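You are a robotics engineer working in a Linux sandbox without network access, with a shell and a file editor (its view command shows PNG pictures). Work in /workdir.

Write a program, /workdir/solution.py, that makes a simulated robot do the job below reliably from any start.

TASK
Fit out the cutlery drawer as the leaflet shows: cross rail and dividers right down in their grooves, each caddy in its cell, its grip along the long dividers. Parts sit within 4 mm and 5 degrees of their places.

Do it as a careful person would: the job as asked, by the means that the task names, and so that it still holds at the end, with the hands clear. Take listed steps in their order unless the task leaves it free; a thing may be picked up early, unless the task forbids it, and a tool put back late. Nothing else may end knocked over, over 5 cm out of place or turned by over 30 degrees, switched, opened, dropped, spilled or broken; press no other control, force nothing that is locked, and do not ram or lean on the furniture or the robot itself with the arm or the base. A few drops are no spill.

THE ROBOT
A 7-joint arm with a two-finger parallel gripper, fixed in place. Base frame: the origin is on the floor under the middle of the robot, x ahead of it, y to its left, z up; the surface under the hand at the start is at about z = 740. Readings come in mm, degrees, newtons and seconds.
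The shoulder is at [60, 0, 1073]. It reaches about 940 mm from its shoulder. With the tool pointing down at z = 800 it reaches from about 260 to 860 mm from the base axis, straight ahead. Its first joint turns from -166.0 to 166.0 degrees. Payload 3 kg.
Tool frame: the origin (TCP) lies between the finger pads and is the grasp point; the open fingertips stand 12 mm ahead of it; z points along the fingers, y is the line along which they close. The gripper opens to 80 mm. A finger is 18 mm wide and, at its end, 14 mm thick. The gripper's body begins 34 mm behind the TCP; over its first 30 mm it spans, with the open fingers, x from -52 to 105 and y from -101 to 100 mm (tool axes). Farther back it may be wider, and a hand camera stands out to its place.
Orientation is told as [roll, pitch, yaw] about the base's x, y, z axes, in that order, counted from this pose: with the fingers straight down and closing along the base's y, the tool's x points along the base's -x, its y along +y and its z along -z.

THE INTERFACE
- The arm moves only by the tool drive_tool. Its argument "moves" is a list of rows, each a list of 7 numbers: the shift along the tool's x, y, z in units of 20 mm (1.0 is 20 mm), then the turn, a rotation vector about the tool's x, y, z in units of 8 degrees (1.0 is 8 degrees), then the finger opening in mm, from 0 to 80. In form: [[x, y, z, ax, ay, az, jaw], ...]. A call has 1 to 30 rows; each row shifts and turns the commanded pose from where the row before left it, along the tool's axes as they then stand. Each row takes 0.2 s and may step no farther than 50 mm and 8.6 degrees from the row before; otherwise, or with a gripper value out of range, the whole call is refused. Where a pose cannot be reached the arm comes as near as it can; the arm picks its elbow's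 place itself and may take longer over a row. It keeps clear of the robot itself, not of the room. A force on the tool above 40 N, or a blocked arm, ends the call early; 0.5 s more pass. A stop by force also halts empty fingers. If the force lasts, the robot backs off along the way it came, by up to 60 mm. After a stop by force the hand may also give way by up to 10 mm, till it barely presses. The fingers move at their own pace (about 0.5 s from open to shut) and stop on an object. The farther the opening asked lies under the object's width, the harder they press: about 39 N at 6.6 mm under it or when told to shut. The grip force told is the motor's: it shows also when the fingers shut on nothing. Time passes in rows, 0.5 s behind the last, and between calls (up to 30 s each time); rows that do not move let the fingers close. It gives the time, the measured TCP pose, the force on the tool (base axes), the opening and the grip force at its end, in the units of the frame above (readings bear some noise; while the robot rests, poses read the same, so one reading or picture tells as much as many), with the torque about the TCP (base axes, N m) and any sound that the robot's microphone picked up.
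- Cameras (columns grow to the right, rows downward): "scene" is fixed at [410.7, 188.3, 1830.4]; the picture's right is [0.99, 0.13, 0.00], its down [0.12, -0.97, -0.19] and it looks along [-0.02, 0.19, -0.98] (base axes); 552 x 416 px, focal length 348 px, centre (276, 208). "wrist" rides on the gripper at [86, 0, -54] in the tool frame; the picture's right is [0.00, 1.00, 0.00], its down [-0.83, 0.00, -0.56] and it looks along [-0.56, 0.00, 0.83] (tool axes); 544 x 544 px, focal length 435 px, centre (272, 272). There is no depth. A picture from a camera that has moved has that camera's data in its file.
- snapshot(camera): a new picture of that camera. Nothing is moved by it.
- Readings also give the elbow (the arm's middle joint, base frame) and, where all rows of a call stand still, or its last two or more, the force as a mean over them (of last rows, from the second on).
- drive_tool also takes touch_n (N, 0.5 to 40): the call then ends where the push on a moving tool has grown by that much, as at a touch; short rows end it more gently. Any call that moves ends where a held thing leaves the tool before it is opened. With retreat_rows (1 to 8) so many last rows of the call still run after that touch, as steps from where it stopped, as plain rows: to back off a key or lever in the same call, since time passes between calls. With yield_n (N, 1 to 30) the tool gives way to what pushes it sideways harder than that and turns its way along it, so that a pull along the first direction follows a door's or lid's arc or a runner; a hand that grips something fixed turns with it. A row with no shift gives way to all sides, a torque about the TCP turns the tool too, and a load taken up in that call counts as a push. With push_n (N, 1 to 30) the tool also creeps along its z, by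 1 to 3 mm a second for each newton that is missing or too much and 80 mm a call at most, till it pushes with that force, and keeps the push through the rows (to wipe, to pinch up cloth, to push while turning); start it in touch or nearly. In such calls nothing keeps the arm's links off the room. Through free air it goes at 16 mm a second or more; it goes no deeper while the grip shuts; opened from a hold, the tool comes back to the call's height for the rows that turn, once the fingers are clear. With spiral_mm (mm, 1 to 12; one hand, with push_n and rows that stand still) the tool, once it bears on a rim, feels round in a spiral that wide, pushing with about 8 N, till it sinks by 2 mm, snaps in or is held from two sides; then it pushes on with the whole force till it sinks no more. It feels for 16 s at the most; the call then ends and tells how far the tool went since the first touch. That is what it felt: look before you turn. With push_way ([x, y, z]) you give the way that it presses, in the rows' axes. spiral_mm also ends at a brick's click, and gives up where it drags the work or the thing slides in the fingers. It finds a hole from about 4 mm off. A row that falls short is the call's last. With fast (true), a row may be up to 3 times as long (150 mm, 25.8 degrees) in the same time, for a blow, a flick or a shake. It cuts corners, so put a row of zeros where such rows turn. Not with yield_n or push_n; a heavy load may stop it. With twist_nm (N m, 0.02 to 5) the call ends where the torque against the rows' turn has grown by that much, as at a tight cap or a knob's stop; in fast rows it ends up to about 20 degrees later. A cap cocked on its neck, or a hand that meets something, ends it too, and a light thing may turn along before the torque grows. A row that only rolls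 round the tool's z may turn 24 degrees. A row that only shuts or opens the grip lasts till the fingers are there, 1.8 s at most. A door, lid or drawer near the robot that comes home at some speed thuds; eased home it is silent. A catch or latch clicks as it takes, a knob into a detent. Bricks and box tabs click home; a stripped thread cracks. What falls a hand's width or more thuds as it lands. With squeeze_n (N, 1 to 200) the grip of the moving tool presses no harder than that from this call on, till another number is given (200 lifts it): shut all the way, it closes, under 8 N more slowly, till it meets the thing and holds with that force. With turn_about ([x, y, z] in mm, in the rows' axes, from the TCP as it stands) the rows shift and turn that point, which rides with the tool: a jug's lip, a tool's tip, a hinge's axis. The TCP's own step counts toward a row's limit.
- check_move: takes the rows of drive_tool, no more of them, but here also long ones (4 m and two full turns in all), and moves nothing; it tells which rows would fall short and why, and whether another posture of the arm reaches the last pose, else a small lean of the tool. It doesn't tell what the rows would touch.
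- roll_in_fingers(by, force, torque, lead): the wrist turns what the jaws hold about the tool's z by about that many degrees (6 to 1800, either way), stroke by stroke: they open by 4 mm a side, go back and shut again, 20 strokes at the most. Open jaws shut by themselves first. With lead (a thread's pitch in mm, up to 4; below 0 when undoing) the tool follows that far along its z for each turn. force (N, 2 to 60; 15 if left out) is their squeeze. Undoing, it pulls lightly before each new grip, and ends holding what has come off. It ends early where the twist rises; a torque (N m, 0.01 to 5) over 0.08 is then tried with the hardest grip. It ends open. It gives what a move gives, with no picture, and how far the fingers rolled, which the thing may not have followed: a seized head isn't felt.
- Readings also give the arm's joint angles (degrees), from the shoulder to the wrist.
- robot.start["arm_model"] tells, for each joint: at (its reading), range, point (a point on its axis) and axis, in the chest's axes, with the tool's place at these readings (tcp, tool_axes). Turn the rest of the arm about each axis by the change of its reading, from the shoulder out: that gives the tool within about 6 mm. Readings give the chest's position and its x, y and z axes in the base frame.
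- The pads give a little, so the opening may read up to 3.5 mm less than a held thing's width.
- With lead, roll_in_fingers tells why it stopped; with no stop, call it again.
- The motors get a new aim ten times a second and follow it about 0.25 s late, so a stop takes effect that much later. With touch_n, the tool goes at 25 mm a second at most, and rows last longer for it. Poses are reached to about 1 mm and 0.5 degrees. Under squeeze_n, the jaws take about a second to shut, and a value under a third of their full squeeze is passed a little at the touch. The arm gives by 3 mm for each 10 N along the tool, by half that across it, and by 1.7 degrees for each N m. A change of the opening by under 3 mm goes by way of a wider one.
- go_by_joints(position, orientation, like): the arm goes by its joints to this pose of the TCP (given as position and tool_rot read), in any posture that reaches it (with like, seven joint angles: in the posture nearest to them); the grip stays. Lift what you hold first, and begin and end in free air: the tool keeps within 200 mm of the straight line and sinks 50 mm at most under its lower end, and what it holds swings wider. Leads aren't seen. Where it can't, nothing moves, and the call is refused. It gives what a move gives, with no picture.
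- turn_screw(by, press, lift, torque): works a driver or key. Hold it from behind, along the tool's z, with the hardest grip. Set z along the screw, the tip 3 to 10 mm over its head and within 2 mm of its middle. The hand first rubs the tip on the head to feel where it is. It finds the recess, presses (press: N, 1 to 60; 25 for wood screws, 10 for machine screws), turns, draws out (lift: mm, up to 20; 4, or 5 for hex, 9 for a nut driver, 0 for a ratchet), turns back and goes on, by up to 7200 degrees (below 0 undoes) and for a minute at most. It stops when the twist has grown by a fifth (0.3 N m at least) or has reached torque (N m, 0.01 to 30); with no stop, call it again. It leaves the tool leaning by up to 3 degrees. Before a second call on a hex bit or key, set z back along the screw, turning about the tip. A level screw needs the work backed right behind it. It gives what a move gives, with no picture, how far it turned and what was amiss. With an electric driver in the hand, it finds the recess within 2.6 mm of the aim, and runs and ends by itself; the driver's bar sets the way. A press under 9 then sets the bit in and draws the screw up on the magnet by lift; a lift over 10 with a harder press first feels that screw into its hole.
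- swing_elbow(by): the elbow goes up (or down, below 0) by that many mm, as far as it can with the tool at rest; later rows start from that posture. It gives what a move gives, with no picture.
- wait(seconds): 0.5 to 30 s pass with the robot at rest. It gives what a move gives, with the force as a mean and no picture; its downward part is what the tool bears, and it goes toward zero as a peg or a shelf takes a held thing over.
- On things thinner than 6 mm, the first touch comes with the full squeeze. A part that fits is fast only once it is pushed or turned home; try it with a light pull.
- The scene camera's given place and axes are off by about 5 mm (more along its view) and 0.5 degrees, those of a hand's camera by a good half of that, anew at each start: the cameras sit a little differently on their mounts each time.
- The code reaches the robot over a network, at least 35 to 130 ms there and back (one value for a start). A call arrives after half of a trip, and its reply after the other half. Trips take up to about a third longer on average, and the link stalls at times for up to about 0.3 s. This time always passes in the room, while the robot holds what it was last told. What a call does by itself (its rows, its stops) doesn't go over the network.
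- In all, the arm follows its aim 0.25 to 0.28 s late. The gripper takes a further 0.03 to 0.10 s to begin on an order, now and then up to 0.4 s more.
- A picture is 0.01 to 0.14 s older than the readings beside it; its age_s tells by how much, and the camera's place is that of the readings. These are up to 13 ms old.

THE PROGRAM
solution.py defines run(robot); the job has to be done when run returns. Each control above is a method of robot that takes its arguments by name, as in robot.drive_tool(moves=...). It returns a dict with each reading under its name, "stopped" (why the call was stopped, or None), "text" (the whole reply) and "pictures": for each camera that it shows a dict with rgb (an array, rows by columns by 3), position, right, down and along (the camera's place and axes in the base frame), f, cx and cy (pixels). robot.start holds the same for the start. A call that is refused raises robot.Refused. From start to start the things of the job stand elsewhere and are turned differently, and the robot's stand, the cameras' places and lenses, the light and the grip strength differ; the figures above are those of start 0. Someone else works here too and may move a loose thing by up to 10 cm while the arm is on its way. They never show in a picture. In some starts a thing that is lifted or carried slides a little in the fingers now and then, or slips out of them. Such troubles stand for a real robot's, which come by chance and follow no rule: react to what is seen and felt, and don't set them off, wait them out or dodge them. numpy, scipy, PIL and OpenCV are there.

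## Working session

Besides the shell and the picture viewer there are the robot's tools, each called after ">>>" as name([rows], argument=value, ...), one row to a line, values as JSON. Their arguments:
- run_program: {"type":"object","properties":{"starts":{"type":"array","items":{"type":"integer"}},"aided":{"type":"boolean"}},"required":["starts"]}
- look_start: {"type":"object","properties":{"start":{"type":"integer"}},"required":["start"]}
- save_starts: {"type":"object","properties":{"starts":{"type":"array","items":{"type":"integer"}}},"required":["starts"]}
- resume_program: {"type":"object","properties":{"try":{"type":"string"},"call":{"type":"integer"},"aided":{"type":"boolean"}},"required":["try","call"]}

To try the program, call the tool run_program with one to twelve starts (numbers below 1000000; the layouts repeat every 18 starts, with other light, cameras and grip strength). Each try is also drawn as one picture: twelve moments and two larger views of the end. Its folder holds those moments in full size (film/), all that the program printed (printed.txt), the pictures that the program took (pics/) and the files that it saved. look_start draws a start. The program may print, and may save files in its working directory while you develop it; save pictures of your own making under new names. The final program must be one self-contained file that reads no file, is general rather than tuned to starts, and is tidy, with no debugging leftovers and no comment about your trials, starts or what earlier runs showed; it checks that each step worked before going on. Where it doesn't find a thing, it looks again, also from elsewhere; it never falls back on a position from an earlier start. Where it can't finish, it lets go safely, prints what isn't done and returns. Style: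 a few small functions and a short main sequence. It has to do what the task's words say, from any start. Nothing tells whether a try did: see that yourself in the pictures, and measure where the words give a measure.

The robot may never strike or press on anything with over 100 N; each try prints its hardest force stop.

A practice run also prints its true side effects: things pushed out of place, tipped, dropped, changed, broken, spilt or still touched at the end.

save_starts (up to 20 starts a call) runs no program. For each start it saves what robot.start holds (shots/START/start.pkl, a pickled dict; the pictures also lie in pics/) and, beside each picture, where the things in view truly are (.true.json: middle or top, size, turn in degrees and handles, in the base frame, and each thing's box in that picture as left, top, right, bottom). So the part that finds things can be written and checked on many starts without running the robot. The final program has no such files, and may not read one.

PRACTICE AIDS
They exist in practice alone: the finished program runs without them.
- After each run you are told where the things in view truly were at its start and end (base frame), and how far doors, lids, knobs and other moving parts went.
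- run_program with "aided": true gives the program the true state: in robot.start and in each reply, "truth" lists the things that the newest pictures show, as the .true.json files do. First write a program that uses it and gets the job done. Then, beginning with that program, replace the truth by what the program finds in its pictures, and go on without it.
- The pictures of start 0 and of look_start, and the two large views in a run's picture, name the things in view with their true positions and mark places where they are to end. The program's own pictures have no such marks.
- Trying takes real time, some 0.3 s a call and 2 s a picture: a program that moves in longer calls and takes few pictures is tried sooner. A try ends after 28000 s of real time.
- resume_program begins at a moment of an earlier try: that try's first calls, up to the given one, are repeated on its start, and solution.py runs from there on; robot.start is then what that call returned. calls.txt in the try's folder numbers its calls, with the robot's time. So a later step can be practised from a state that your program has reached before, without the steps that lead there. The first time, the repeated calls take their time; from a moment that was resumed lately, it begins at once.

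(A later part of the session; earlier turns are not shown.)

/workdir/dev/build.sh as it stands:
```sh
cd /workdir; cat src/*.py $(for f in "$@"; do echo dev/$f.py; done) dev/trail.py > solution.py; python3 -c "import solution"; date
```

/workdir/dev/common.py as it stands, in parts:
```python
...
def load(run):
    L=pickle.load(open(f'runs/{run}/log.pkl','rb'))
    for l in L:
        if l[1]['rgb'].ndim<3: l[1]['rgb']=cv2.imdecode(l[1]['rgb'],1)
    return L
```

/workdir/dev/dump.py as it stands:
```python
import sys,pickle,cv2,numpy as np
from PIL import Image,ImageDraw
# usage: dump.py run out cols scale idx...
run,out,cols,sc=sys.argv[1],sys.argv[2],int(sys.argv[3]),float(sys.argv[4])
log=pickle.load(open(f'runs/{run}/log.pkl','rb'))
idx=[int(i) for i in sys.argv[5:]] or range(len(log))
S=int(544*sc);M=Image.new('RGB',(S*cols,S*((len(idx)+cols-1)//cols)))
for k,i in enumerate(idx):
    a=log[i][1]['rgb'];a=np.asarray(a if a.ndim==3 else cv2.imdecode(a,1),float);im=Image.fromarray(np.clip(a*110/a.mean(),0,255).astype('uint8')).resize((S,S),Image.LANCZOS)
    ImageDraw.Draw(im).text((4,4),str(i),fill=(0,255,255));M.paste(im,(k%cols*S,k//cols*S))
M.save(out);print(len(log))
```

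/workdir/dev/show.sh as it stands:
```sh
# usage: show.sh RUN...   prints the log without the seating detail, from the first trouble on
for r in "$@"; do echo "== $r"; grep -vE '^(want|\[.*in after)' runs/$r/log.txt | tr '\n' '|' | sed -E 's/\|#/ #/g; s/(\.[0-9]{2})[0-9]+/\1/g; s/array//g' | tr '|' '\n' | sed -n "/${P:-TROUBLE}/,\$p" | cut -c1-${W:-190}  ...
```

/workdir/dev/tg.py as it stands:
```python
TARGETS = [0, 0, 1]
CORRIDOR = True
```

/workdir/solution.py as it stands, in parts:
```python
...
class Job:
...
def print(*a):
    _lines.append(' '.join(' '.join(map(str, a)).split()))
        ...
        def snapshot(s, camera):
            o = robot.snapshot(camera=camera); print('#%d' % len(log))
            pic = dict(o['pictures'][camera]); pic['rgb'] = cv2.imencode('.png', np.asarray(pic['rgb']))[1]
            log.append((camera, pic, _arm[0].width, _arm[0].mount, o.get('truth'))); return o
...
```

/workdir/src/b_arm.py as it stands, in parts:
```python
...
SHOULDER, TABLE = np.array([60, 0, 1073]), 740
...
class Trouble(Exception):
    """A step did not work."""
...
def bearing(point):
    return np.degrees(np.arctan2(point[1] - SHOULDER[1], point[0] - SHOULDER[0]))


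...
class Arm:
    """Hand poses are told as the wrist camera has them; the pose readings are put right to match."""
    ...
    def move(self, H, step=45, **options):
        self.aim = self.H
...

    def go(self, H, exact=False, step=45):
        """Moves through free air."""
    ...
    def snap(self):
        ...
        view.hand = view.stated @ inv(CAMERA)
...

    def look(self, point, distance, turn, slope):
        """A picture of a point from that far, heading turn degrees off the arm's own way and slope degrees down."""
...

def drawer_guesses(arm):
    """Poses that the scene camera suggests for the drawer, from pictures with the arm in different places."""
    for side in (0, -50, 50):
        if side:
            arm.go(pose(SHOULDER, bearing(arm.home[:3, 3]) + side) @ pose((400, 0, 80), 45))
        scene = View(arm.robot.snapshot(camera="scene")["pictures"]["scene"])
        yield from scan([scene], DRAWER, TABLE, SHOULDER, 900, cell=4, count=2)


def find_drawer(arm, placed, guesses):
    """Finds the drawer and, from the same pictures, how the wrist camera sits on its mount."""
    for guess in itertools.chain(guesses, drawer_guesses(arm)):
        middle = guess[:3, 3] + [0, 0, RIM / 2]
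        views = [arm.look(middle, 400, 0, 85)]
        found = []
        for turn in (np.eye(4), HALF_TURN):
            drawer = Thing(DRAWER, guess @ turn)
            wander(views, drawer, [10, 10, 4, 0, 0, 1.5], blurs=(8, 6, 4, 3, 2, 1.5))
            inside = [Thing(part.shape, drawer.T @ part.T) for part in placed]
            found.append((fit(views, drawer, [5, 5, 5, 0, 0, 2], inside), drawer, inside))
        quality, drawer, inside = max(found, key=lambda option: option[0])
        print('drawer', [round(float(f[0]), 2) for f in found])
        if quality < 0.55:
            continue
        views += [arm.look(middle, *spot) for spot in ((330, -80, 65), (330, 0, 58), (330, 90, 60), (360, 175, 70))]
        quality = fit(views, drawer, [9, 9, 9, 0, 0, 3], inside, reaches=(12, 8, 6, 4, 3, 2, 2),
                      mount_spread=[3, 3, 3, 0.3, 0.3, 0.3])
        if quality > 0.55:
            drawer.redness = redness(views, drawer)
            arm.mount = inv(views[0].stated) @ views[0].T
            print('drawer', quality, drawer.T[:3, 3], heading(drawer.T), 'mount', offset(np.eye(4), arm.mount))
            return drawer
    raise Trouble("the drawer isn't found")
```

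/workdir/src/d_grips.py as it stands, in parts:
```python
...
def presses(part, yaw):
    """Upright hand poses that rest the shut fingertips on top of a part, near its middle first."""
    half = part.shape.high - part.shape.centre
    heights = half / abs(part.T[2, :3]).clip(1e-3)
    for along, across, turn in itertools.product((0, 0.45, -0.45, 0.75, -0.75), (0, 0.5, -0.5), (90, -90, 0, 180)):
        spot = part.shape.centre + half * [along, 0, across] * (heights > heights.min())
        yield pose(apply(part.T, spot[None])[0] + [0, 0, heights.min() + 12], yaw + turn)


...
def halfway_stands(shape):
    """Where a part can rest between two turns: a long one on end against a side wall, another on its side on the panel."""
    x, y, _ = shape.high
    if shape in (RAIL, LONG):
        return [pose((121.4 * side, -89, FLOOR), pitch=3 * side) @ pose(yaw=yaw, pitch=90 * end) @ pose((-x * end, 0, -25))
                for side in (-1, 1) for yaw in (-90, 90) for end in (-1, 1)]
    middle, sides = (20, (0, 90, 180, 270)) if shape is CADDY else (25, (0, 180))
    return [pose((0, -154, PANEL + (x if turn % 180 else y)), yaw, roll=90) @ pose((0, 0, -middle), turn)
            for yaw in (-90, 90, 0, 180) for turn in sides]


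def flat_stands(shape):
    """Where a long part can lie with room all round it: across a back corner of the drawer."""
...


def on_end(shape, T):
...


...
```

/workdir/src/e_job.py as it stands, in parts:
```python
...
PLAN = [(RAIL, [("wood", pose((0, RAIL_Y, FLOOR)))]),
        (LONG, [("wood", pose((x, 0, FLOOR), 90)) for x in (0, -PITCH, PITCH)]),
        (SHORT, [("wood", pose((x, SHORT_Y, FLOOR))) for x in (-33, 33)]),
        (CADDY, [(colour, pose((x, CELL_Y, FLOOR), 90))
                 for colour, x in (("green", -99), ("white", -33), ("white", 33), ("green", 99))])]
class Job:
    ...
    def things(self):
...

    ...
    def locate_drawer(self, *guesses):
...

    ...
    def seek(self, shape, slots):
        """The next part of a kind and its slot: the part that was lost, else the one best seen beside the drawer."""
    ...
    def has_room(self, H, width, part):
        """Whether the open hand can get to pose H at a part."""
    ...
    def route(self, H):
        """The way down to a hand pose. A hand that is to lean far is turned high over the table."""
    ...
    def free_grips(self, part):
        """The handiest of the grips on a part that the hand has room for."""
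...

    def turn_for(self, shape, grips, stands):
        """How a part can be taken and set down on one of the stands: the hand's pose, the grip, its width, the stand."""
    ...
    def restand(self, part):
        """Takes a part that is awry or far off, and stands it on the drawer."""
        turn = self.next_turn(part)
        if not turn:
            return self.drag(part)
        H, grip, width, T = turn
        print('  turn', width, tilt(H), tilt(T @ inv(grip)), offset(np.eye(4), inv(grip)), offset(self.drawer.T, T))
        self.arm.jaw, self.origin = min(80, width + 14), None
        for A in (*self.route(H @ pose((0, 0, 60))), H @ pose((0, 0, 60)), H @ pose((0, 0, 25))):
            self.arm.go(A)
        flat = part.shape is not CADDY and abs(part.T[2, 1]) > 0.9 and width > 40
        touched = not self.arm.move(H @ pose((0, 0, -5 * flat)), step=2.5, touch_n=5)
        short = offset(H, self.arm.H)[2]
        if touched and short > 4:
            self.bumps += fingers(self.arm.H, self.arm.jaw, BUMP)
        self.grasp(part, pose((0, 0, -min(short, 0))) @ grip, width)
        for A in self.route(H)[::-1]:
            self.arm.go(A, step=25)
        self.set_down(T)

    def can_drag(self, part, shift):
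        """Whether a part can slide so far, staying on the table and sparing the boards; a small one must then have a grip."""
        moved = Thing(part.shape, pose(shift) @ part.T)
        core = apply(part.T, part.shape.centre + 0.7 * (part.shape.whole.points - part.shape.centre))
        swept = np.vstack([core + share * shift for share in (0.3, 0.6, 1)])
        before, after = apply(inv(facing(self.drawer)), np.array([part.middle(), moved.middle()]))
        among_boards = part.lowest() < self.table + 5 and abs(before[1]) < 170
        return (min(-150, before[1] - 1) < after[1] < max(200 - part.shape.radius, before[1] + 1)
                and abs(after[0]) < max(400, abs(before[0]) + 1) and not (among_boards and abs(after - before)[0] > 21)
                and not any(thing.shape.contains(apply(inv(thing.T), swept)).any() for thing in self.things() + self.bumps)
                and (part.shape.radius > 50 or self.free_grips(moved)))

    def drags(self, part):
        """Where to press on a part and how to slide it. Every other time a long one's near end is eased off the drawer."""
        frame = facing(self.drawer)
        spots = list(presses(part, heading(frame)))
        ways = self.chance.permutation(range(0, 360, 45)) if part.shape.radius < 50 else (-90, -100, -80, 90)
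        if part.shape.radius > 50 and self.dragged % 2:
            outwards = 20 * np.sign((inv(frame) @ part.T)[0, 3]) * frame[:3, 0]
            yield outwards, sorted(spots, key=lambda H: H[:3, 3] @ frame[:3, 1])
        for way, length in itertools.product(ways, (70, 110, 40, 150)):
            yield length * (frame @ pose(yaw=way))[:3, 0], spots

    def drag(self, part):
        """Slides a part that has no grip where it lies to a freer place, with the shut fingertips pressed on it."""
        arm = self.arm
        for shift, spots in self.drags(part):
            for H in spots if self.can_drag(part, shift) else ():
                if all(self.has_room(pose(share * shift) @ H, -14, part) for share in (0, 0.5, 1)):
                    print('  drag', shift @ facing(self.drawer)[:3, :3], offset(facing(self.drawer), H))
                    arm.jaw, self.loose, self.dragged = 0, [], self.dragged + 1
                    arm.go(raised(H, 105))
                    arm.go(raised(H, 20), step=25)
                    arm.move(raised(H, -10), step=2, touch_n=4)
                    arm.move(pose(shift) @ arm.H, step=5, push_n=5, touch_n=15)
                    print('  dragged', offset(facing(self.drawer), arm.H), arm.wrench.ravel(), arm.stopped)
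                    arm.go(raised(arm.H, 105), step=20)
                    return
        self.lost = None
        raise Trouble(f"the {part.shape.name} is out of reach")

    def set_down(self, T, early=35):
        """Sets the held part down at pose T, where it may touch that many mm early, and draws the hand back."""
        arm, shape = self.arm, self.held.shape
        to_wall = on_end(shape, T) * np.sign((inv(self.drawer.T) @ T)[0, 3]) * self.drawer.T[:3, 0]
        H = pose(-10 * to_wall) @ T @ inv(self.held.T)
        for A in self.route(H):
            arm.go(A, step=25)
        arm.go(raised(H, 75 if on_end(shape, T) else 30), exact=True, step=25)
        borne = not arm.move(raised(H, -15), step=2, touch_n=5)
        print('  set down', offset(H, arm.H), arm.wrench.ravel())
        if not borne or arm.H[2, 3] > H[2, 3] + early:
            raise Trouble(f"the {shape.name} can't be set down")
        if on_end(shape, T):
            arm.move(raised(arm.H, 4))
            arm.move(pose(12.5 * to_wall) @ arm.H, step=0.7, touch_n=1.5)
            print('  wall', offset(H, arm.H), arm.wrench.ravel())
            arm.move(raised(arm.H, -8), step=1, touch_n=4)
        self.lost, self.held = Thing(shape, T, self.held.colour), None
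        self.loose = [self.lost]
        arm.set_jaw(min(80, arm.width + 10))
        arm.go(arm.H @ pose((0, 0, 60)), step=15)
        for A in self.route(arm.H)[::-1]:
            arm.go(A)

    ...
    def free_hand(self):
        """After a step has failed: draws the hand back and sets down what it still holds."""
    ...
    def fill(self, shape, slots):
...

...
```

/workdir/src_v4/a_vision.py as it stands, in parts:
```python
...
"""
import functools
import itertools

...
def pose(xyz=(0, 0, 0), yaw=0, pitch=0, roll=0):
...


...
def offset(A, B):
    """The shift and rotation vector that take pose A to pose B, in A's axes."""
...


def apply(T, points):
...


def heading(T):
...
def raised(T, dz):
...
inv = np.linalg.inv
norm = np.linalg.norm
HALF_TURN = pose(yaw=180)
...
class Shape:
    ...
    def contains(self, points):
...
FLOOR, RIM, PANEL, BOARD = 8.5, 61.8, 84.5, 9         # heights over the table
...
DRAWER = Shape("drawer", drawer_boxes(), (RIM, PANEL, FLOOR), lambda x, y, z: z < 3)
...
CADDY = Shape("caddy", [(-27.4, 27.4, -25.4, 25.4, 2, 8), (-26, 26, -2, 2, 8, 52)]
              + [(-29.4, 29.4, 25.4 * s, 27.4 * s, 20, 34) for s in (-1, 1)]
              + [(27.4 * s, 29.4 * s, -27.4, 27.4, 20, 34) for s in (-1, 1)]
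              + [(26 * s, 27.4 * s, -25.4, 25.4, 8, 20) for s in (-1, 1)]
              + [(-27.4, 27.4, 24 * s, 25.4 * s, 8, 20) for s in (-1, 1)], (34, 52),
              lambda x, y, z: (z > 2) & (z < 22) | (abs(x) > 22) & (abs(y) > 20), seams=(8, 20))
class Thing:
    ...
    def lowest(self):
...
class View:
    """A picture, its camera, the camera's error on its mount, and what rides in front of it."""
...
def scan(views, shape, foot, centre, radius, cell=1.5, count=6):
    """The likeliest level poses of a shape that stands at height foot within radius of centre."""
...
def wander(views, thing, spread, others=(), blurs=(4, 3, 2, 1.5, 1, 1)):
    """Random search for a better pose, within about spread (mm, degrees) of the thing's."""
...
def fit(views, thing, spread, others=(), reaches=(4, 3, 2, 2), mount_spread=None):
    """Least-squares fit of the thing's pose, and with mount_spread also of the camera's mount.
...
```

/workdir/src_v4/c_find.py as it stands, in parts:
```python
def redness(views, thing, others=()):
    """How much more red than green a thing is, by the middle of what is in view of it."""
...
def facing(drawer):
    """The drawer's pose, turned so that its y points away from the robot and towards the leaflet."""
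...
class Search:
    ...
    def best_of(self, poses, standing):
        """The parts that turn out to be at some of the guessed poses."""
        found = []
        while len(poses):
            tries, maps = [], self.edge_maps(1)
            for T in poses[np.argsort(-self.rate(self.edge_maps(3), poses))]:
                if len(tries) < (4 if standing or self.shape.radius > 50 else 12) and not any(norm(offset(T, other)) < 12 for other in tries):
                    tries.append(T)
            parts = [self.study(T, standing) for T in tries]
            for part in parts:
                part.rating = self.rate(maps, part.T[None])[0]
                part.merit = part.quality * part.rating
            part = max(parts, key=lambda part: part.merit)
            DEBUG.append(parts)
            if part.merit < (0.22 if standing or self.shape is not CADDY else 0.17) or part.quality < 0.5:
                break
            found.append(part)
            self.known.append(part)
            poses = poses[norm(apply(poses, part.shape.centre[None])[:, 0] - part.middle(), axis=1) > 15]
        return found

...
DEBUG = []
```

```bash
cd /workdir; python3 - <<'E'
def sub(f,a,b):
    s=open(f).read(); assert s.count(a)==1,(f,a,s.count(a)); open(f,'w').write(s.replace(a,b))
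J='src/e_job.py'
s=open(J).read()
a=s.index('    def can_drag'); b=s.index('    def set_down')
s=s[:a]+'''    def can_drag(self, part, shift):
        """Whether a part can slide so far, staying on the table and sparing the boards and the leaflet."""
        core = apply(part.T, part.shape.centre + 0.7 * (part.shape.whole.points - part.shape.centre))
        swept = np.vstack([core + share * shift for share in (0.3, 0.6, 1)])
        before, after = apply(inv(facing(self.drawer)), part.middle() + np.outer([0, 1], shift))
        among_boards = part.lowest() < self.table + 5 and abs(before[1]) < 170
        return (min(-175, before[1] - 1) < after[1] < max(215 - part.shape.radius, before[1] + 1)
                and abs(after[0]) < max(400, abs(before[0]) + 1) and not (among_boards and abs(after - before)[0] > 21)
                and not any(thing.shape.contains(apply(inv(thing.T), swept)).any() for thing in self.things() + self.bumps))

    def drags(self, part):
        """Ways to slide a part, with the spots to press on: first those after which it has a grip."""
        frame = facing(self.drawer)
        spots = list(presses(part, heading(frame)))
        ways = self.chance.permutation(range(0, 360, 45)) if part.shape.radius < 50 else (-90, -100, -80, 90)
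        shifts = [length * (frame @ pose(yaw=way))[:3, 0] for way in ways for length in (70, 110, 40, 150)]
        shifts = [shift for shift in shifts if self.can_drag(part, shift)]
        outwards = 20 * np.sign((inv(frame) @ part.T)[0, 3]) * frame[:3, 0]
        ease_off = [(outwards, sorted(spots, key=lambda H: H[:3, 3] @ frame[:3, 1]))] * bool(self.can_drag(part, outwards))
        yield from ease_off * (self.dragged % 2)
        yield from ((shift, spots) for shift in shifts if self.free_grips(Thing(part.shape, pose(shift) @ part.T)))
        yield from [(shift, spots) for shift in shifts] + ease_off

    def drag(self, part):
        """Slides a part that has no grip where it lies to a freer place, with the shut fingertips pressed on it."""
        arm = self.arm
        for shift, spots in self.drags(part):
            for H in spots:
                if all(self.has_room(pose(share * shift) @ H, -14, part) for share in (0, 0.5, 1)):
                    print('  drag', shift @ facing(self.drawer)[:3, :3], offset(facing(self.drawer), H))
                    arm.jaw, self.loose, self.dragged = 0, [], self.dragged + 1
                    arm.go(raised(H, 105))
                    arm.go(raised(H, 20), step=25)
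                    arm.move(raised(H, -10), step=2, touch_n=4)
                    arm.move(pose(shift) @ arm.H, step=5, push_n=5, touch_n=15)
                    print('  dragged', offset(facing(self.drawer), arm.H), arm.wrench.ravel(), arm.stopped)
                    arm.go(raised(arm.H, 105), step=20)
                    return
        self.lost = None
        raise Trouble(f"the {part.shape.name} is out of reach")

'''+s[b:]
open(J,'w').write(s)
sub('src/d_grips.py','''        spot = part.shape.centre + half * [along, 0, across] * (heights > heights.min())''',
'''        spot = part.shape.centre + [along * half[0], 14 * across, across * half[2]] * (heights > heights.min())''')
sub('src/c_find.py','''            DEBUG.append(parts)
            if part.merit < (0.22 if standing or self.shape is not CADDY else 0.17) or part.quality < 0.5:
                break
            found.append(part)
''','''            DEBUG.append(parts)
            if part.merit < (0.22 if standing or self.shape is not CADDY else 0.17) or part.quality < 0.5:
                break
            by_leaflet = apply(inv(facing(self.drawer)), part.middle()[None])[0, 1] > 215
            if standing or part.merit > 0.35 or not by_leaflet:
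                found.append(part)
''')
s=open('src/b_arm.py').read()
a=s.index('def drawer_guesses')
s=s[:a]+'''def drawer_guesses(arm):
    """Poses that the scene camera suggests for the drawer, from pictures with the arm in different places."""
    for side in (0, -50, 50, -90):
        if side:
            arm.move(pose(SHOULDER, bearing(arm.home[:3, 3]) + side) @ pose((400, 0, 80), 45))
        scene = View(arm.robot.snapshot(camera="scene")["pictures"]["scene"])
        guesses = scan([scene], DRAWER, TABLE, SHOULDER, 900, cell=4, count=2)
        yield from (T for T in guesses if norm((T[:3, 3] - SHOULDER)[:2]) > 350)


def examine(arm, guess, placed):
    """The drawer, if it is near a guessed pose. The same pictures tell how the wrist camera sits on its mount."""
    middle = guess[:3, 3] + [0, 0, RIM / 2]
    views = [arm.look(middle, 400, 0, 85)]
    found = []
    for turn in (np.eye(4), HALF_TURN):
        drawer = Thing(DRAWER, guess @ turn)
        wander(views, drawer, [10, 10, 4, 0, 0, 1.5], blurs=(8, 6, 4, 3, 2, 1.5))
        inside = [Thing(part.shape, drawer.T @ part.T) for part in placed]
        found.append((fit(views, drawer, [5, 5, 5, 0, 0, 2], inside), drawer, inside))
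    quality, drawer, inside = max(found, key=lambda option: option[0])
    print('drawer', [round(float(f[0]), 2) for f in found])
    if quality > 0.55:
        views += [arm.look(middle, *spot) for spot in ((330, -80, 65), (330, 0, 58), (330, 90, 60), (360, 175, 70))]
        quality = fit(views, drawer, [9, 9, 9, 0, 0, 3], inside, reaches=(12, 8, 6, 4, 3, 2, 2),
                      mount_spread=[3, 3, 3, 0.3, 0.3, 0.3])
    if quality <= 0.55:
        raise Trouble("this isn't the drawer")
    drawer.redness = redness(views, drawer)
    arm.mount = inv(views[0].stated) @ views[0].T
    print('drawer', quality, drawer.T[:3, 3], heading(drawer.T), 'mount', offset(np.eye(4), arm.mount))
    return drawer


def find_drawer(arm, placed, guesses):
    for guess in itertools.chain(guesses, drawer_guesses(arm)):
        with contextlib.suppress(Trouble):
            return examine(arm, guess, placed)
    raise Trouble("the drawer isn't found")
'''
open('src/b_arm.py','w').write(s)
sub('src/a_vision.py','import functools\n','import contextlib\nimport functools\n')
E
sh dev/build.sh; cat dev/t_plan.py | head -60; python3 - <<'E'
import pickle,sys,numpy as np,cv2
sys.path.insert(0,'/workdir')
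from solution import *
log=pickle.load(open('/workdir/runs/034_start31/log.pkl','rb'))
p=dict(log[0][1]);p['rgb']=cv2.imdecode(p['rgb'],1)
for T in scan([View(p)], DRAWER, TABLE, SHOULDER, 900, cell=4, count=6): print(T[:3,3],heading(T))
import builtins
builtins.print([ (T[:3,3],heading(T)) for T in scan([View(p)], DRAWER, TABLE, SHOULDER, 900, cell=4, count=6)])
E
```

```text
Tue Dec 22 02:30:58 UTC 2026
exec(open('dev/cases.py').read())
import multiprocessing as mp
class Stub:
    wrench=np.zeros(6); stopped=None
    def go(s,H,**k): s.H=H
    move=go
    def can_follow(s,p): return all(map(reachable,p))
def job_for(DT,loose,placed=()):
    j=Job.__new__(Job); j.arm=Stub(); j.drawer=Thing(DRAWER,DT); j.table=DT[2,3]; j.placed=list(placed); j.loose=loose; j.chance=np.random.default_rng(0); j.held=j.lost=None; j.bumps=[]
    return j
def all_cases():
    out=[]
    for k in (0,6,9,12,15,18,21,29,32,8,10,19,22,25):
        run,name,DT,F=pickle.load(open(f'dev/case{k}.pkl','rb'))
        F=[Thing(SH[n],T,c) for n,T,c,ok in F if ok]; out.append((k,DT,F[-1],F[:-1]))
    return out+pickle.load(open('dev/more_cases.pkl','rb')) if glob.glob('dev/more_cases.pkl') else out
def one(i):
    k,DT,part,loose=all_cases()[i]
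    if not isinstance(part,Thing): part,loose=Thing(SH[part[0]],part[1]),[Thing(SH[n],T) for n,T in loose]
    t0=time.time(); placed=[]
    for sh,slots in PLAN:
        if sh is part.shape: break
        placed+=[Thing(sh,T) for _,T in slots]
    j=job_for(DT,loose,placed if k not in (8,22,25) and part.shape is not LONG else []); slot=dict(PLAN)[part.shape][0][1]
    rel=inv(DT)@Thing(part.shape,part.T).T; head='%s %s at %s tilt %d slope %d hd %d:'%(k,part.shape.name[:2],apply(inv(DT),part.middle()[None])[0].astype(int),tilt(part.T),np.degrees(np.arcsin(part.T[2,0])),heading(rel))
    if j.top_grip(part,slot) is not None: return head+' top grip'
    t=j.next_turn(part); turns=t and [t]
    if not turns:
        try: j.drag(part); return head+' DRAG %.0fs'%(time.time()-t0)
        except Trouble: pass
    return head+(' NONE' if not turns else ' '.join('[w%d %d>%d to %s]'%(w,tilt(H),tilt(T@inv(g)),(inv(DT)@T)[:3,3].astype(int)) for H,g,w,T in turns))+' %.0fs'%(time.time()-t0)
if __name__=='__main__':
  with mp.Pool(2) as P:
    for r in P.imap(one,[int(a) for a in sys.argv[1:]] or range(len(all_cases()))): print(r,flush=True)
[(array([480., 200., 740.]), np.float64(-51.304371602985114)), (array([-200.,  384.,  740.]), np.float64(46.772064908638626)), (array([108., 640., 740.]), np.float64(-44.288561866689285)), (array([  0., 728., 740.]), np.float64(-44.288561866689285)), (array([476., 232., 740.]), np.float64(37.4176519269109)), (array([304., 476., 740.]), np.float64(-133.15548519310266))]
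```

```bash
cd /workdir; cat > dev/t_scene.py <<'E'
import pickle,sys,glob,numpy as np,cv2,builtins,multiprocessing as mp
sys.path.insert(0,'/workdir')
from solution import *
def one(f):
    log=pickle.load(open(f,'rb'))
    p=dict(log[0][1]);a=p['rgb'];p['rgb']=a if a.ndim==3 else cv2.imdecode(a,1)
    tr=[t for l in log[:6] for t in (l[4] or []) if t['name']=='cutlery drawer box']
    c=np.array(tr[0]['centre'][:2]) if tr else np.array([283,452])
    v=View(p);out=[]
    for T in scan([v], DRAWER, TABLE, SHOULDER, 900, cell=4, count=4):
        d=Thing(DRAWER,T);q=fit([v],d,[6,6,0,0,0,2],reaches=(3,2,2))
        out.append('%s%.2f'%('*' if norm(T[:2,3]-c)<30 else ' ',q))
    return f[5:-8]+' '+' '.join(out)
with mp.Pool(2) as P:
    for r in P.imap(one,sorted(glob.glob('runs/034*/log.pkl')+glob.glob('runs/022*/log.pkl')+glob.glob('runs/028*/log.pkl'))): builtins.print(r)
E
OMP_NUM_THREADS=1 python3 dev/t_scene.py | paste - - 
```

```text
022_start15  0.83  0.43  0.37  0.53	022_start18 *0.74 *0.44  0.45  0.43
022_start19 *0.58  0.48  0.46  0.44	022_start2 *0.83  0.56  0.47  0.45
022_start20 *0.77  0.55  0.40  0.48	022_start21 *0.63  0.53  0.57  0.55
022_start22  0.57  0.38  0.41  0.42	022_start23 *0.57  0.50  0.39 *0.41
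022_start24 *0.55 *0.47  0.39  0.50	022_start25  0.86 *0.67  0.54  0.44
028_start1  0.82  0.32  0.43  0.31	028_start10 *0.82  0.43  0.47  0.46
028_start13  0.74 *0.47  0.45  0.41	028_start14 *0.62  0.41  0.49  0.48
028_start16 *0.66  0.51  0.35  0.38	028_start17 *0.91  0.51  0.46  0.49
028_start6 *0.79  0.55  0.46  0.56	028_start9  0.60 *0.41  0.43  0.49
034_start27 *0.58  0.41  0.47  0.50	034_start28  0.56  0.36  0.35  0.31
034_start29  0.59  0.50  0.44  0.53	034_start30 *0.88  0.49  0.38  0.33
034_start31  0.44  0.37  0.46  0.43	034_start32 *0.83  0.47  0.41  0.45
034_start33 *0.87  0.35  0.34  0.33	034_start34 *0.83  0.44  0.33  0.36
034_start35  0.59  0.41  0.45  0.45	034_start36  0.64  0.50  0.50  0.37
034_start37 *0.85  0.57  0.51  0.45	034_start38  0.78  0.54  0.51  0.50
```

```bash
cd /workdir; python3 - <<'E'
def sub(f,a,b):
    s=open(f).read(); assert s.count(a)==1,(f,a,s.count(a)); open(f,'w').write(s.replace(a,b))
sub('src/b_arm.py','''    for side in (0, -50, 50, -90):
        if side:
            arm.move(pose(SHOULDER, bearing(arm.home[:3, 3]) + side) @ pose((400, 0, 80), 45))
''','''    ahead = bearing(arm.home[:3, 3])
    for side in (0, -50, 50, -25):
        if side:
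            arm.move(pose(SHOULDER, ahead + side) @ pose((400, 0, 80), 45))
''')
sub('src/b_arm.py','''if norm((T[:3, 3] - SHOULDER)[:2]) > 350)''','''if norm((T[:3, 3] - SHOULDER)[:2]) > 350 and abs(bearing(T[:3, 3]) - ahead) < 55)''')
E
cat > dev/first.py <<'E'


def run(robot):
    job = Job(Arm(robot))
    job.locate_drawer()
    builtins.print(job.drawer.T[:3, 3])
E
sh dev/build.sh first; sed -i 's/j.bumps=\[\]/j.bumps=[]; j.dragged=0/' dev/t_plan.py; head -c 1500 dev/cases.py; grep -n 'put\b\|grip_tool\|^[0-9]* ' runs/034_start36/calls.txt | sed -n 1,3p; grep -c . runs/034_start36/calls.txt; ls runs/034_start36/pics | sed -n 56,76p | tr '\n' ' '
```

```text
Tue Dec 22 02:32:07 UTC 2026
exec(open('dev/common.py').read())
SH={s.name:s for s in (RAIL,LONG,SHORT,CADDY)}
def cases(pat='runs/017_start*'):
    out=[]
    for d in sorted(glob.glob(pat),key=lambda d:(d[:8],int(d.split('start')[1]))):
        L=load(d[5:])
        for name,spot,DT,loose,i in pickle.load(open(d+'/cases.pkl','rb')):
            out.append(dict(run=d[5:],shape=SH[name],spot=spot,drawer=Thing(DRAWER,DT),loose=[Thing(SH[n],T) for n,T in loose],pics=L[i:i+3],before=L[:i]))
    return out
def views_of(c): return [mkview(p[1],p[2],p[3]) for p in c['pics']]
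def sheet(ims,cols,out):
    h,w=ims[0].shape[:2]; M=np.zeros((h*((len(ims)+cols-1)//cols),w*cols,3),np.uint8)
    for k,im in enumerate(ims): M[k//cols*h:k//cols*h+h,k%cols*w:k%cols*w+w]=im
    Image.fromarray(M).save(out)
1:1 0.1 s snapshot
2:2 6.1 s drive_tool
3:3 6.3 s snapshot
1066
1018_wrist.png 101_wrist.json 101_wrist.png 1020_wrist.json 1020_wrist.png 1023_wrist.json 1023_wrist.png 1025_wrist.json 1025_wrist.png 1027_wrist.json 1027_wrist.png 1029_wrist.json 1029_wrist.png 1031_wrist.json 1031_wrist.png 1033_wrist.json 1033_wrist.png 1035_wrist.json 1035_wrist.png 1037_wrist.json 1037_wrist.png 
```

>>> run_program(starts=[31], aided=true)

```text
start 31: the program ran to its end; ended at 27 s after 15 calls; force stops 0; side effects: none; picture: runs/035_start31/film.png
truly, at the start (base frame, mm): cutlery drawer box middle [283.0, 452.0, 782.0], turned -45.0 degrees; notched cross rail middle [133.0, 607.0, 774.0], turned 45.0 degrees; long divider middle [27.0, 713.0, 774.0], turned 45.0 degrees; long divider middle [62.0, 678.0, 774.0], turned 45.0 degrees; long divider middle [98.0, 643.0, 774.0], turned 45.0 degrees; short divider middle [375.0, 168.0, 774.0], turned 39.0 degrees; short divider middle [425.0, 106.0, 774.0], turned 39.0 degrees; green caddy middle [447.0, 254.0, 775.0], turned -66.0 degrees; white caddy middle [512.0, 186.0, 775.0], turned 141.0 degrees; white caddy middle [509.0, 357.0, 775.0], turned -15.0 degrees; green caddy middle [676.0, 420.0, 766.0], turned 151.0 degrees; cutlery drawer leaflet middle [547.0, 710.0, 873.0], turned -43.0 degrees; cutlery drawer parts board middle [482.0, 202.0, 752.0], turned -51.0 degrees
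truly, at the end (base frame, mm): cutlery drawer box middle [283.0, 452.0, 782.0], turned -45.0 degrees; notched cross rail middle [133.0, 607.0, 774.0], turned 45.0 degrees; long divider middle [27.0, 713.0, 774.0], turned 45.0 degrees; long divider middle [62.0, 678.0, 774.0], turned 45.0 degrees; long divider middle [98.0, 643.0, 774.0], turned 45.0 degrees; short divider middle [375.0, 168.0, 774.0], turned 39.0 degrees; short divider middle [425.0, 106.0, 774.0], turned 39.0 degrees; green caddy middle [447.0, 254.0, 775.0], turned -66.0 degrees; white caddy middle [512.0, 186.0, 775.0], turned 141.0 degrees; white caddy middle [509.0, 357.0, 775.0], turned -15.0 degrees; green caddy middle [676.0, 420.0, 766.0], turned 151.0 degrees; cutlery drawer leaflet middle [547.0, 710.0, 873.0], turned -43.0 degrees; cutlery drawer parts board middle [80.0, 660.0, 752.0], turned -45.0 degrees
[301.  470.4 740.1]
0 seated; []
```

```bash
cd /workdir; grep snapshot runs/034_start36/calls.txt | sed -n 30p; cat > dev/res.py <<'E'


# experiment: go on from a state in which the first DONE parts are in
def run(robot):
    job = Job(Arm(robot))
    every = [(shape, colour, T) for shape, slots in PLAN for colour, T in slots]
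    job.placed = [Thing(shape, T) for shape, _, T in every[:DONE]]
    job.arm.jaw = 80
    job.arm.go(raised(job.arm.H, 30))
    job.locate_drawer()
    shape = every[DONE][0]
    job.fill(shape, [(c, T) for s, c, T in every[DONE:] if s is shape])
E
echo 'DONE = 3' > dev/tg.py; sh dev/build.sh res tg
```

```text
203 343.6 s snapshot
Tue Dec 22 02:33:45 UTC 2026
```

>>> resume_program(try="runs/034_start36", call=203, aided=true)

```text
start 36: the program ran to its end; ended at 1095 s after 327 calls; force stops 1, the hardest at 40 N; side effects: none; picture: runs/036_start36/film.png
truly, at the start (base frame, mm): cutlery drawer box middle [462.0, 475.0, 782.0], turned -45.0 degrees; notched cross rail middle [290.0, 646.0, 774.0], turned 53.0 degrees; long divider middle [170.0, 736.0, 774.0], turned 53.0 degrees; long divider middle [210.0, 706.0, 774.0], turned 53.0 degrees; long divider middle [250.0, 676.0, 774.0], turned 53.0 degrees; short divider middle [555.0, 203.0, 774.0], turned 44.0 degrees; short divider middle [611.0, 146.0, 774.0], turned 44.0 degrees; green caddy middle [669.0, 337.0, 775.0], turned 175.0 degrees; white caddy middle [726.0, 196.0, 775.0], turned 82.0 degrees; white caddy middle [760.0, 450.0, 766.0], turned -161.0 degrees; green caddy middle [829.0, 388.0, 766.0], turned -144.0 degrees; cutlery drawer parts board middle [659.0, 248.0, 752.0], turned -46.0 degrees
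truly, at the end (base frame, mm): cutlery drawer box middle [460.0, 473.0, 782.0], turned -44.0 degrees; notched cross rail middle [525.0, 540.0, 773.0], turned 136.0 degrees; long divider middle [525.0, 445.0, 773.0], turned 46.0 degrees; long divider middle [431.0, 537.0, 773.0], turned 46.0 degrees; long divider middle [478.0, 492.0, 773.0], turned 46.0 degrees; short divider middle [555.0, 203.0, 774.0], turned 44.0 degrees; short divider middle [611.0, 146.0, 774.0], turned 44.0 degrees; green caddy middle [669.0, 337.0, 775.0], turned 175.0 degrees; white caddy middle [726.0, 196.0, 775.0], turned 82.0 degrees; white caddy middle [760.0, 450.0, 766.0], turned -161.0 degrees; green caddy middle [829.0, 388.0, 766.0], turned -144.0 degrees; cutlery drawer parts board middle [228.0, 692.0, 752.0], turned -37.0 degrees; cutlery drawer leaflet middle [672.0, 761.0, 873.0], turned -50.0 degrees; cutlery drawer parts board middle [659.0, 248.0, 752.0], turned -46.0 degrees
1 seated; []
```

```bash
cd /workdir; r=$(ls -t runs | head -1); P=seek N=60 W=150 sh dev/show.sh $r | grep -vE '^(PART|drawer)'
```

```text
== 036_start36
seek long divider [] [('lo', 'wo', 87, 44, ([373. , 594.7, 764.6]), 0)] #12 #13 #14
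close 3 0.83 [372.3 594.6 764.2] 1.25 moved [-0.8 0.8 -0.4 0.8 0.3 -0.1]
drag [-12.2 -68.9 0. ] [-154.3 -4.5 61.6 0. 0. 0. ]
dragged [-166.9 -73.5 56.1 -0.1 -0. 0.1] [ 0. 0.1 -0. 0. -0. 0. ] None #15 #16
seek long divider ['wood'] [] #20 #21 #22
seek long divider [] [('lo', 'wo', 96, 49, ([368.6, 593.3, 764.4]), 0)] #23 #24 #25
close 3 0.87 [368.5 593.2 764.2] 0.25 moved [-0.1 -0.2 -0.3 -0.4 -0. -0.1]
drag [-20. -0. 0.] [-150.1 -111.1 61.5 -0. -0. -180. ]
dragged [-170.3 -111.2 60. 0.2 -0.4 -179.8] [ 0. 0.6 0.1 -0. 0. 0. ] None #26 #27
seek long divider ['wood'] [('lo', 'wo', 84, 49, ([354.1, 607.4, 750.2]), 84)] #31 #32 #33
close 3 0.87 [354. 607.6 749.5] 83.06 moved [ 0.1 1.4 0.1 1.6 0.1 -0.5]
drag [ -0. -70. 0.] [-181.9 -8.4 27.4 -0. -0. -180. ]
dragged [-179.8 -47.3 30.1 0.3 -0.2 179.7] [-0.1 -0.6 2.1 -0. 0. 0. ] stopped in row 10: the force on the tool passed its limit at 40 N (the readings 
seek long divider ['wood'] [('lo', 'wo', 83, 49, ([351.1, 603.8, 749.9]), 84)] #39 #40 #41
close 3 0.87 [351.1 603.8 750. ] 83.52 moved [-0.1 0.3 0. 0.8 0.1 -0. ]
drag [-20. -0. 0.] [-177.8 -111.3 29.6 0. 0. 90. ]
dragged [-197.4 -111.2 29.6 0.1 0. 89.8] [ 1.1 -1.8 5.1 -0.1 -0.1 0. ] None #42 #43
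seek long divider ['wood'] [('lo', 'wo', 91, 56, ([343.8, 610.1, 749.6]), 80)] #47 #48 #49
close 3 0.87 [343.9 609.9 750.2] 81.92 moved [-0.1 -1.2 -0.1 -1.1 -0. 0.2]
drag [ -0. -70. 0.] [-190.9 -8.1 28.3 -0. -0. -180. ]
dragged [-189.7 -77. 29.6 -0.4 0. -180. ] [ 1.6 0. 5. -0. -0. -0. ] None #50 #51
seek long divider ['wood'] [('lo', 'wo', 89, 54, ([301.3, 561.2, 750.6]), 80)] #55 #56 #57
close 3 0.89 [301.4 561.1 751. ] 81.88 moved [-0. -1.1 -0. -1.7 -0. 0.1]
turn 50 11.72 10.00 [-124.9 -11.8 25. 89.8 -7.9 -7.9] [-78.3 83.3 65.8 -84.9 -35.2 35.2]
grip 49.3 [ 0.2 -0.1 0.3 0. 0.1 -0. ]
set down [ 0.7 -0.2 -1.2 0. -0. 0.2] [ 0.9 -0.4 -1.6 -0. 0.1 0. ] #58 #59 #60
close 3 0.88 [482. 630.6 805.2] 90.35 moved [ 2.5 0.1 -0. -0.4 -0.4 -0.3]
turn 50 9.73 83.0 [ 1.7 -11.8 25. -10.7 122. -122. ] [-128.6 -114. 145.5 -67.8 -71.5 -71.5]
grip 49.5 [ 0. 0.1 0.2 -0. 0. -0. ]
set down [ 0.5 -0.3 2. 0.1 0.1 0.2] [ 0.3 -0.9 0.2 -0. -0. -0. ]
wall [-1.6 -0.2 14.7 0.1 0.5 -0.3] [ 1.3 -0.1 -0.5 -0. -0.1 -0. ] #61 #62 #63
close 3 0.56 [321.8 517.9 887. ] 88.96 moved [ 1.4 -1.3 -0.8 1. 1.1 -0.5] #64 #65
seek long divider ['wood'] [('lo', 'wo', 92, 66, ([265.6, 593.5, 785.8]), 88)] #69 #70 #71
close 3 0.92 [265.8 593.3 785.8] 88.91 moved [-0.3 0.1 0. 0.4 0.1 0.1]
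turn 50 43.68 57.00 [ -0. 2. 25. -87.8 23.5 -23.5] [-128.6 -114. 145.5 -67.8 -71.5 -71.5]
grip 50.0 [ 0.1 0.1 0. 0. 0. -0. ]
set down [-1.2 -0.5 -0.4 0.3 0.1 0.3] [ 0.8 0.8 1.3 -0. -0. -0. ]
wall [ 7.1 -0.3 -7.1 0.3 0.1 0.2] [ 0.2 0.1 -0.5 -0. -0. 0. ] #72 #73 #74
close 3 0.91 [323.6 517.3 885.4] 90.00 moved [ 0.2 0.2 -0.1 0.4 0. -0.3]
turn 8 30.16 60.00 [123.2 0. 38. 0. 60. 0. ] [ -0. -154. 84.5 0. 0. 0. ]
grip 7.9 [ 0. 0.1 0. 0.1 -0. 0. ]
set down [-1.1 0.3 0.1 -0.1 0.3 0.2] [ 0.2 0.4 1. 0. 0.1 -0. ] #75
close 1 0.85 [370.7 380.7 849.2] 8.53e-07 moved [ 0.4 -0.1 0. 0. 0. 0.2]
grip 7.8 [-0.3 0.3 0.1 0. 0.1 0. ] #76
```

```bash
cd /workdir; python3 - <<'E'
def sub(f,a,b):
    s=open(f).read(); assert s.count(a)==1,(f,a,s.count(a)); open(f,'w').write(s.replace(a,b))
J='src/e_job.py'
sub('src/d_grips.py','pose((121.4 * side, -89, FLOOR), pitch=3 * side)','pose((122.8 * side, -89, FLOOR), pitch=1.5 * side)')
sub(J,'''            arm.move(raised(arm.H, 4))
            arm.move(pose(12.5 * to_wall) @ arm.H, step=0.7, touch_n=1.5)
''','''            H = raised(H, arm.H[2, 3] - H[2, 3] + 4)
            arm.go(H, exact=True)
            arm.move(pose(11 * to_wall) @ H, step=0.7, touch_n=1.5)
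''')
sub(J,'''        for A in self.route(H)[::-1]:
            self.arm.go(A, step=25)
        self.set_down(T)
''','''        for A in self.route(H)[::-1]:
            self.arm.go(A, step=25)
        if on_end(part.shape, T) and width > 40:
            self.held.T = held_flat(self.arm.snap(), part.shape, self.held.T)
        self.set_down(T)
''')
open('src/d_grips.py','a').write('''

def held_flat(view, shape, grip):
    """The pose in the hand of a divider that is held by its edges, as a picture shows it."""
    part = Thing(shape.whole, view.hand @ grip)
    wander([view], part, [2, 2, 0.5, 0, 0, 1.5], blurs=(6, 4, 3, 2))
    quality = fit([view], part, [3, 3, 1, 0.5, 0, 3], reaches=(8, 5, 4, 3))
    print('  flat', round(quality, 2), offset(grip, inv(view.hand) @ part.T))
    return inv(view.hand) @ part.T if quality > 0.5 else grip
''')
E
cat > dev/onend.py <<'E'


# experiment: stand a part on end over and over
def run(robot):
    job = Job(Arm(robot)); job.locate_drawer()
    shape = KIND; slots = [Thing(shape, T, c) for c, T in dict(PLAN)[shape]]
    usual = job.next_turn
    def turn(part):
        if abs(part.T[2, 1]) > .7: return usual(part)
        return job.turn_for(shape, job.free_grips(part), list(job.chance.permutation(flat_stands(shape)))[:3]) or usual(part)
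    job.next_turn = turn
    for k in range(14):
        try:
            part, slot = job.seek(shape, slots); job.restand(part)
        except Trouble as t:
            print('TROUBLE', t); job.free_hand()
E
echo 'KIND = LONG' > dev/tg.py; sh dev/build.sh onend tg
```

```text
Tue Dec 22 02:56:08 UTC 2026
```

>>> run_program(starts=[36], aided=true)

```text
start 36: the program ran to its end; ended at 805 s after 366 calls; force stops 1, the hardest at 40 N; side effects: cd long2 on the floor; picture: runs/037_start36/film.png
truly, at the start (base frame, mm): cutlery drawer box middle [462.0, 475.0, 782.0], turned -45.0 degrees; notched cross rail middle [290.0, 646.0, 774.0], turned 53.0 degrees; long divider middle [170.0, 736.0, 774.0], turned 53.0 degrees; long divider middle [210.0, 706.0, 774.0], turned 53.0 degrees; long divider middle [250.0, 676.0, 774.0], turned 53.0 degrees; short divider middle [555.0, 203.0, 774.0], turned 44.0 degrees; short divider middle [611.0, 146.0, 774.0], turned 44.0 degrees; green caddy middle [669.0, 337.0, 775.0], turned 175.0 degrees; white caddy middle [726.0, 196.0, 775.0], turned 82.0 degrees; white caddy middle [760.0, 450.0, 766.0], turned -161.0 degrees; green caddy middle [829.0, 388.0, 766.0], turned -144.0 degrees; cutlery drawer parts board middle [659.0, 248.0, 752.0], turned -46.0 degrees
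truly, at the end (base frame, mm): cutlery drawer box middle [462.0, 475.0, 782.0], turned -45.0 degrees; notched cross rail middle [290.0, 646.0, 774.0], turned 53.0 degrees; long divider middle [371.0, 383.0, 850.0], turned -45.0 degrees; long divider middle [198.0, 472.0, 750.0], turned -130.0 degrees; long divider middle [256.0, 384.0, 4.0], turned 61.0 degrees; short divider middle [555.0, 203.0, 774.0], turned 44.0 degrees; short divider middle [611.0, 146.0, 774.0], turned 44.0 degrees; green caddy middle [669.0, 337.0, 775.0], turned 175.0 degrees; white caddy middle [726.0, 196.0, 775.0], turned 82.0 degrees; white caddy middle [760.0, 450.0, 766.0], turned -161.0 degrees; green caddy middle [829.0, 388.0, 766.0], turned -144.0 degrees; cutlery drawer parts board middle [659.0, 248.0, 752.0], turned -46.0 degrees; cutlery drawer parts board middle [230.0, 691.0, 752.0], turned -37.0 degrees
0 seated; ['arm was stopped: stopped in row 7: the', 'arm was stopped: stopped in row 2: the', 'arm was stopped: stopped in row 8: the']
```

```bash
cd /workdir; r=$(ls -t runs | head -1); P=seek N=120 W=120 sh dev/show.sh $r | grep -vE '^(PART|drawer|grip|set down)'
```

```text
== 037_start36
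seek long divider [] [('cr', 'wo', 91, 46, ([290.2, 645.9, 774.8]), 0), ('lo', 'wo', 91, 49, ([250.3, 676.2, 774.6]), 0)
close 1 0.93 [250.4 676.5 774.4] 8.53e-07 moved [ 0.3 0.2 -0.1 0.1 0.2 0.1]
turn 8 8.53e-07 1.20e-06 [ 0. 0. 38. 0. 0. 0.] [ -0. -154. 84.5 0. 0. 0. ]
close 1 0.89 [370.2 385.6 849.9] 1.47e-06 moved [-0.5 0. 0. 0. 0. -0.1]
turn 8 1.47e-06 1.20e-06 [ 0. 0. 38. 0. 0. 0.] [ -0. -154. 84.5 0. 0. 0. ]
close 1 0.88 [370.3 384.4 849.9] 8.53e-07 moved [ 0.4 -0.7 0. 0. 0. -0.1]
turn 8 8.53e-07 1.20e-06 [ 0. 0. 38. 0. 0. 180.] [ -0. -154. 84.5 0. 0. 0. ]
close 1 0.84 [370.7 385.1 849.9] 1.20e-06 moved [0.2 0. 0. 0. 0. 0.1]
turn 8 1.20e-06 1.20e-06 [ 0. 0. 38. 0. 0. 0.] [ -0. -154. 84.5 0. 0. 0. ]
TROUBLE the arm was stopped: stopped in row 7: the held thing left the tool; the commanded pose is now the measured one 
seek long divider ['wood'] [('lo', 'wh', 100, 38, ([364.8, 397. , 773.8]), 0), ('lo', 'wh', 60, 36, ([349.1, 401. , 800.
seek long divider [] [('cr', 'wo', 91, 43, ([290. , 646.3, 775.1]), 0), ('lo', 'wo', 94, 55, ([210.3, 706.7, 774.4]), 0)
close 1 0.78 [210.2 706.9 774.4] 8.53e-07 moved [0. 0.2 0.1 0.2 0.1 0. ]
turn 8 8.53e-07 1.20e-06 [ 0. 0. 38. 0. 0. 180.] [ 0. -154. 84.5 0. 0. 0. ]
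close 1 0.28 [370.6 388. 849.9] 0.0 moved [-2. 2.3 0. 0. 0. -0.1] #23 #24
seek long divider ['wood'] [('lo', 'wo', 90, 50, ([425.1, 436. , 806.4]), 89), ('lo', 'wh', 100, 35, ([362.2, 393.6, 774
close 3 0.92 [425.1 436. 806.7] 90.75 moved [-0. 1.1 -0. 1.7 0.1 -0.1]
turn 50 29.99 58.50 [ 5. 10.7 25. -87.8 23.5 -23.5] [-126.4 -114. 145.7 -68.6 -70.4 -70.4]
TROUBLE the arm was stopped: stopped in row 2: the force on the tool passed its limit at 40 N (the readings are from aft
seek long divider ['wood'] [('lo', 'wo', 92, 54, ([424.9, 435.9, 806.3]), 89), ('cr', 'wo', 94, 32, ([290.3, 646.4, 774.
close 3 0.88 [425.3 436.1 807.3] 91.52 moved [ 0.1 1.6 -0.3 1.5 0.1 -0.4]
turn 50 30.15 58.50 [ 5. 10.7 25. -87.8 23.5 -23.5] [-126.4 -114. 145.7 -68.6 -70.4 -70.4]
flat 0.91 [-2.1 -3.8 0. 0. 0. 0.1]
wall [ 6.4 -0.4 -9.4 0.1 0.2 0.1] [ 1. -0.6 -0.6 -0.1 -0.1 0. ] #40 #41 #42
close 3 0.95 [327.2 520.5 886.1] 90.01 moved [ 0. -0.7 -0.3 -1. -0. -0.8]
turn 50 77.72 10.00 [ 1.7 11.8 25. 10.7 122. 122. ] [ -78.3 83.3 65.8 41.8 -100.8 -100.8]
close 3 0.93 [483.7 632.1 806.3] 89.73 moved [ 0.6 -0. -0.7 -0.3 -0.9 -0.2]
turn 50 30.18 58.50 [ 5. 10.7 25. -87.8 23.5 -23.5] [-126.4 -114. 145.7 -68.6 -70.4 -70.4]
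flat 0.69 [-2.3 -3.4 0.2 0.2 0. 1.5]
TROUBLE the arm was stopped: stopped in row 8: the held thing left the tool; the commanded pose is now the measured one 
seek long divider ['wood'] [('cr', 'wo', 89, 44, ([290.2, 646.4, 774.8]), 0)] #52 #53 #54
seek long divider [] [('cr', 'wo', 92, 44, ([289.9, 646.4, 775.2]), 0), ('lo', 'wo', 92, 59, ([170.6, 736.8, 774.5]), 0)
close 1 0.76 [170.4 736.8 774.4] 1.47e-06 moved [-0.2 0.2 -0.1 0. 0. 0. ]
turn 8 1.47e-06 2.09e-06 [ 0. 0. 38. 0. 0. 180.] [ -0. -154. 84.5 0. 0. 0. ]
close 1 0.91 [370.7 383.7 849.9] 8.53e-07 moved [ 1. -0.7 0. 0. 0. -0.3]
turn 8 8.53e-07 2.09e-06 [ 0. 0. 38. 0. 0. 180.] [ -0. -154. 84.5 0. 0. 0. ]
close 1 0.91 [370.6 383.4 849.9] 8.53e-07 moved [ 1.2 -0.9 0. 0. 0. -0.3]
turn 8 8.53e-07 2.09e-06 [ 0. 0. 38. 0. 0. 180.] [ -0. -154. 84.5 0. 0. 0. ]
close 1 0.86 [369.8 384.9 849.9] 8.53e-07 moved [-0.5 -0.5 0. 0. 0. 0.2]
turn 8 8.53e-07 2.09e-06 [ 0. 0. 38. 0. 0. 0.] [ -0. -154. 84.5 0. 0. 0. ]
close 1 0.91 [371.1 384.7 849.9] 1.47e-06 moved [ 0.6 0.3 0. 0. 0. -0.2]
turn 8 1.47e-06 2.09e-06 [ 0. 0. 38. 0. 0. 180.] [ -0. -154. 84.5 0. 0. 0. ]
```

```bash
cd /workdir; P='row 7' N=26 W=170 sh dev/show.sh 037_start36 | grep -vE '^(seek)'; python3 dev/dump.py 037_start36 /tmp/a.png 4 0.6 12 14 15 22 23 27 29 36
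```

```text
== 037_start36
TROUBLE the arm was stopped: stopped in row 7: the held thing left the tool; the commanded pose is now the measured one #13 #14
drawer 0.91 [ 0. -0.2 0. 0. 0. -0. ] #15 #16 #17
close 1 0.78 [210.2 706.9 774.4] 8.53e-07 moved [0. 0.2 0.1 0.2 0.1 0. ]
turn 8 8.53e-07 1.20e-06 [ 0. 0. 38. 0. 0. 180.] [ 0. -154. 84.5 0. 0. 0. ]
grip 7.9 [ 0.6 -0.1 0.1 -0.1 -0.1 0. ]
set down [-0.4 0.7 29.6 -0.1 -0.1 -0.1] [-0.8 0. 1.4 0.1 0.1 0. ] #22
close 1 0.28 [370.6 388. 849.9] 0.0 moved [-2. 2.3 0. 0. 0. -0.1] #23 #24
drawer 0.84 [ 0.1 0.2 0. 0. 0. -0. ] #25 #26 #27
close 3 0.92 [425.1 436. 806.7] 90.75 moved [-0. 1.1 -0. 1.7 0.1 -0.1]
turn 50 29.99 58.50 [ 5. 10.7 25. -87.8 23.5 -23.5] [-126.4 -114. 145.7 -68.6 -70.4 -70.4]
TROUBLE the arm was stopped: stopped in row 2: the force on the tool passed its limit at 40 N (the readings are from after the stop); the commanded pose is now the measur
drawer 0.87 [-0.1 -0.1 0. 0. 0. -0. ] #33 #34 #35
close 3 0.88 [425.3 436.1 807.3] 91.52 moved [ 0.1 1.6 -0.3 1.5 0.1 -0.4]
turn 50 30.15 58.50 [ 5. 10.7 25. -87.8 23.5 -23.5] [-126.4 -114. 145.7 -68.6 -70.4 -70.4]
grip 49.9 [-0. 0.3 -0. 0.1 0.1 -0.1] #39
flat 0.91 [-2.1 -3.8 0. 0. 0. 0.1]
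set down [-1.2 -0.5 0.1 -0.3 0. 0.2] [-0.2 0.7 0.3 -0. 0. 0. ]
wall [ 6.4 -0.4 -9.4 0.1 0.2 0.1] [ 1. -0.6 -0.6 -0.1 -0.1 0. ] #40 #41 #42
close 3 0.95 [327.2 520.5 886.1] 90.01 moved [ 0. -0.7 -0.3 -1. -0. -0.8]
turn 50 77.72 10.00 [ 1.7 11.8 25. 10.7 122. 122. ] [ -78.3 83.3 65.8 41.8 -100.8 -100.8]
grip 49.5 [-0.1 0.1 -0.2 0. 0. 0. ]
set down [ 1.1 -0.4 3.7 -0.2 -0. -0. ] [-0.1 0.1 -0.6 -0.1 -0. 0. ] #43 #44 #45
60
```

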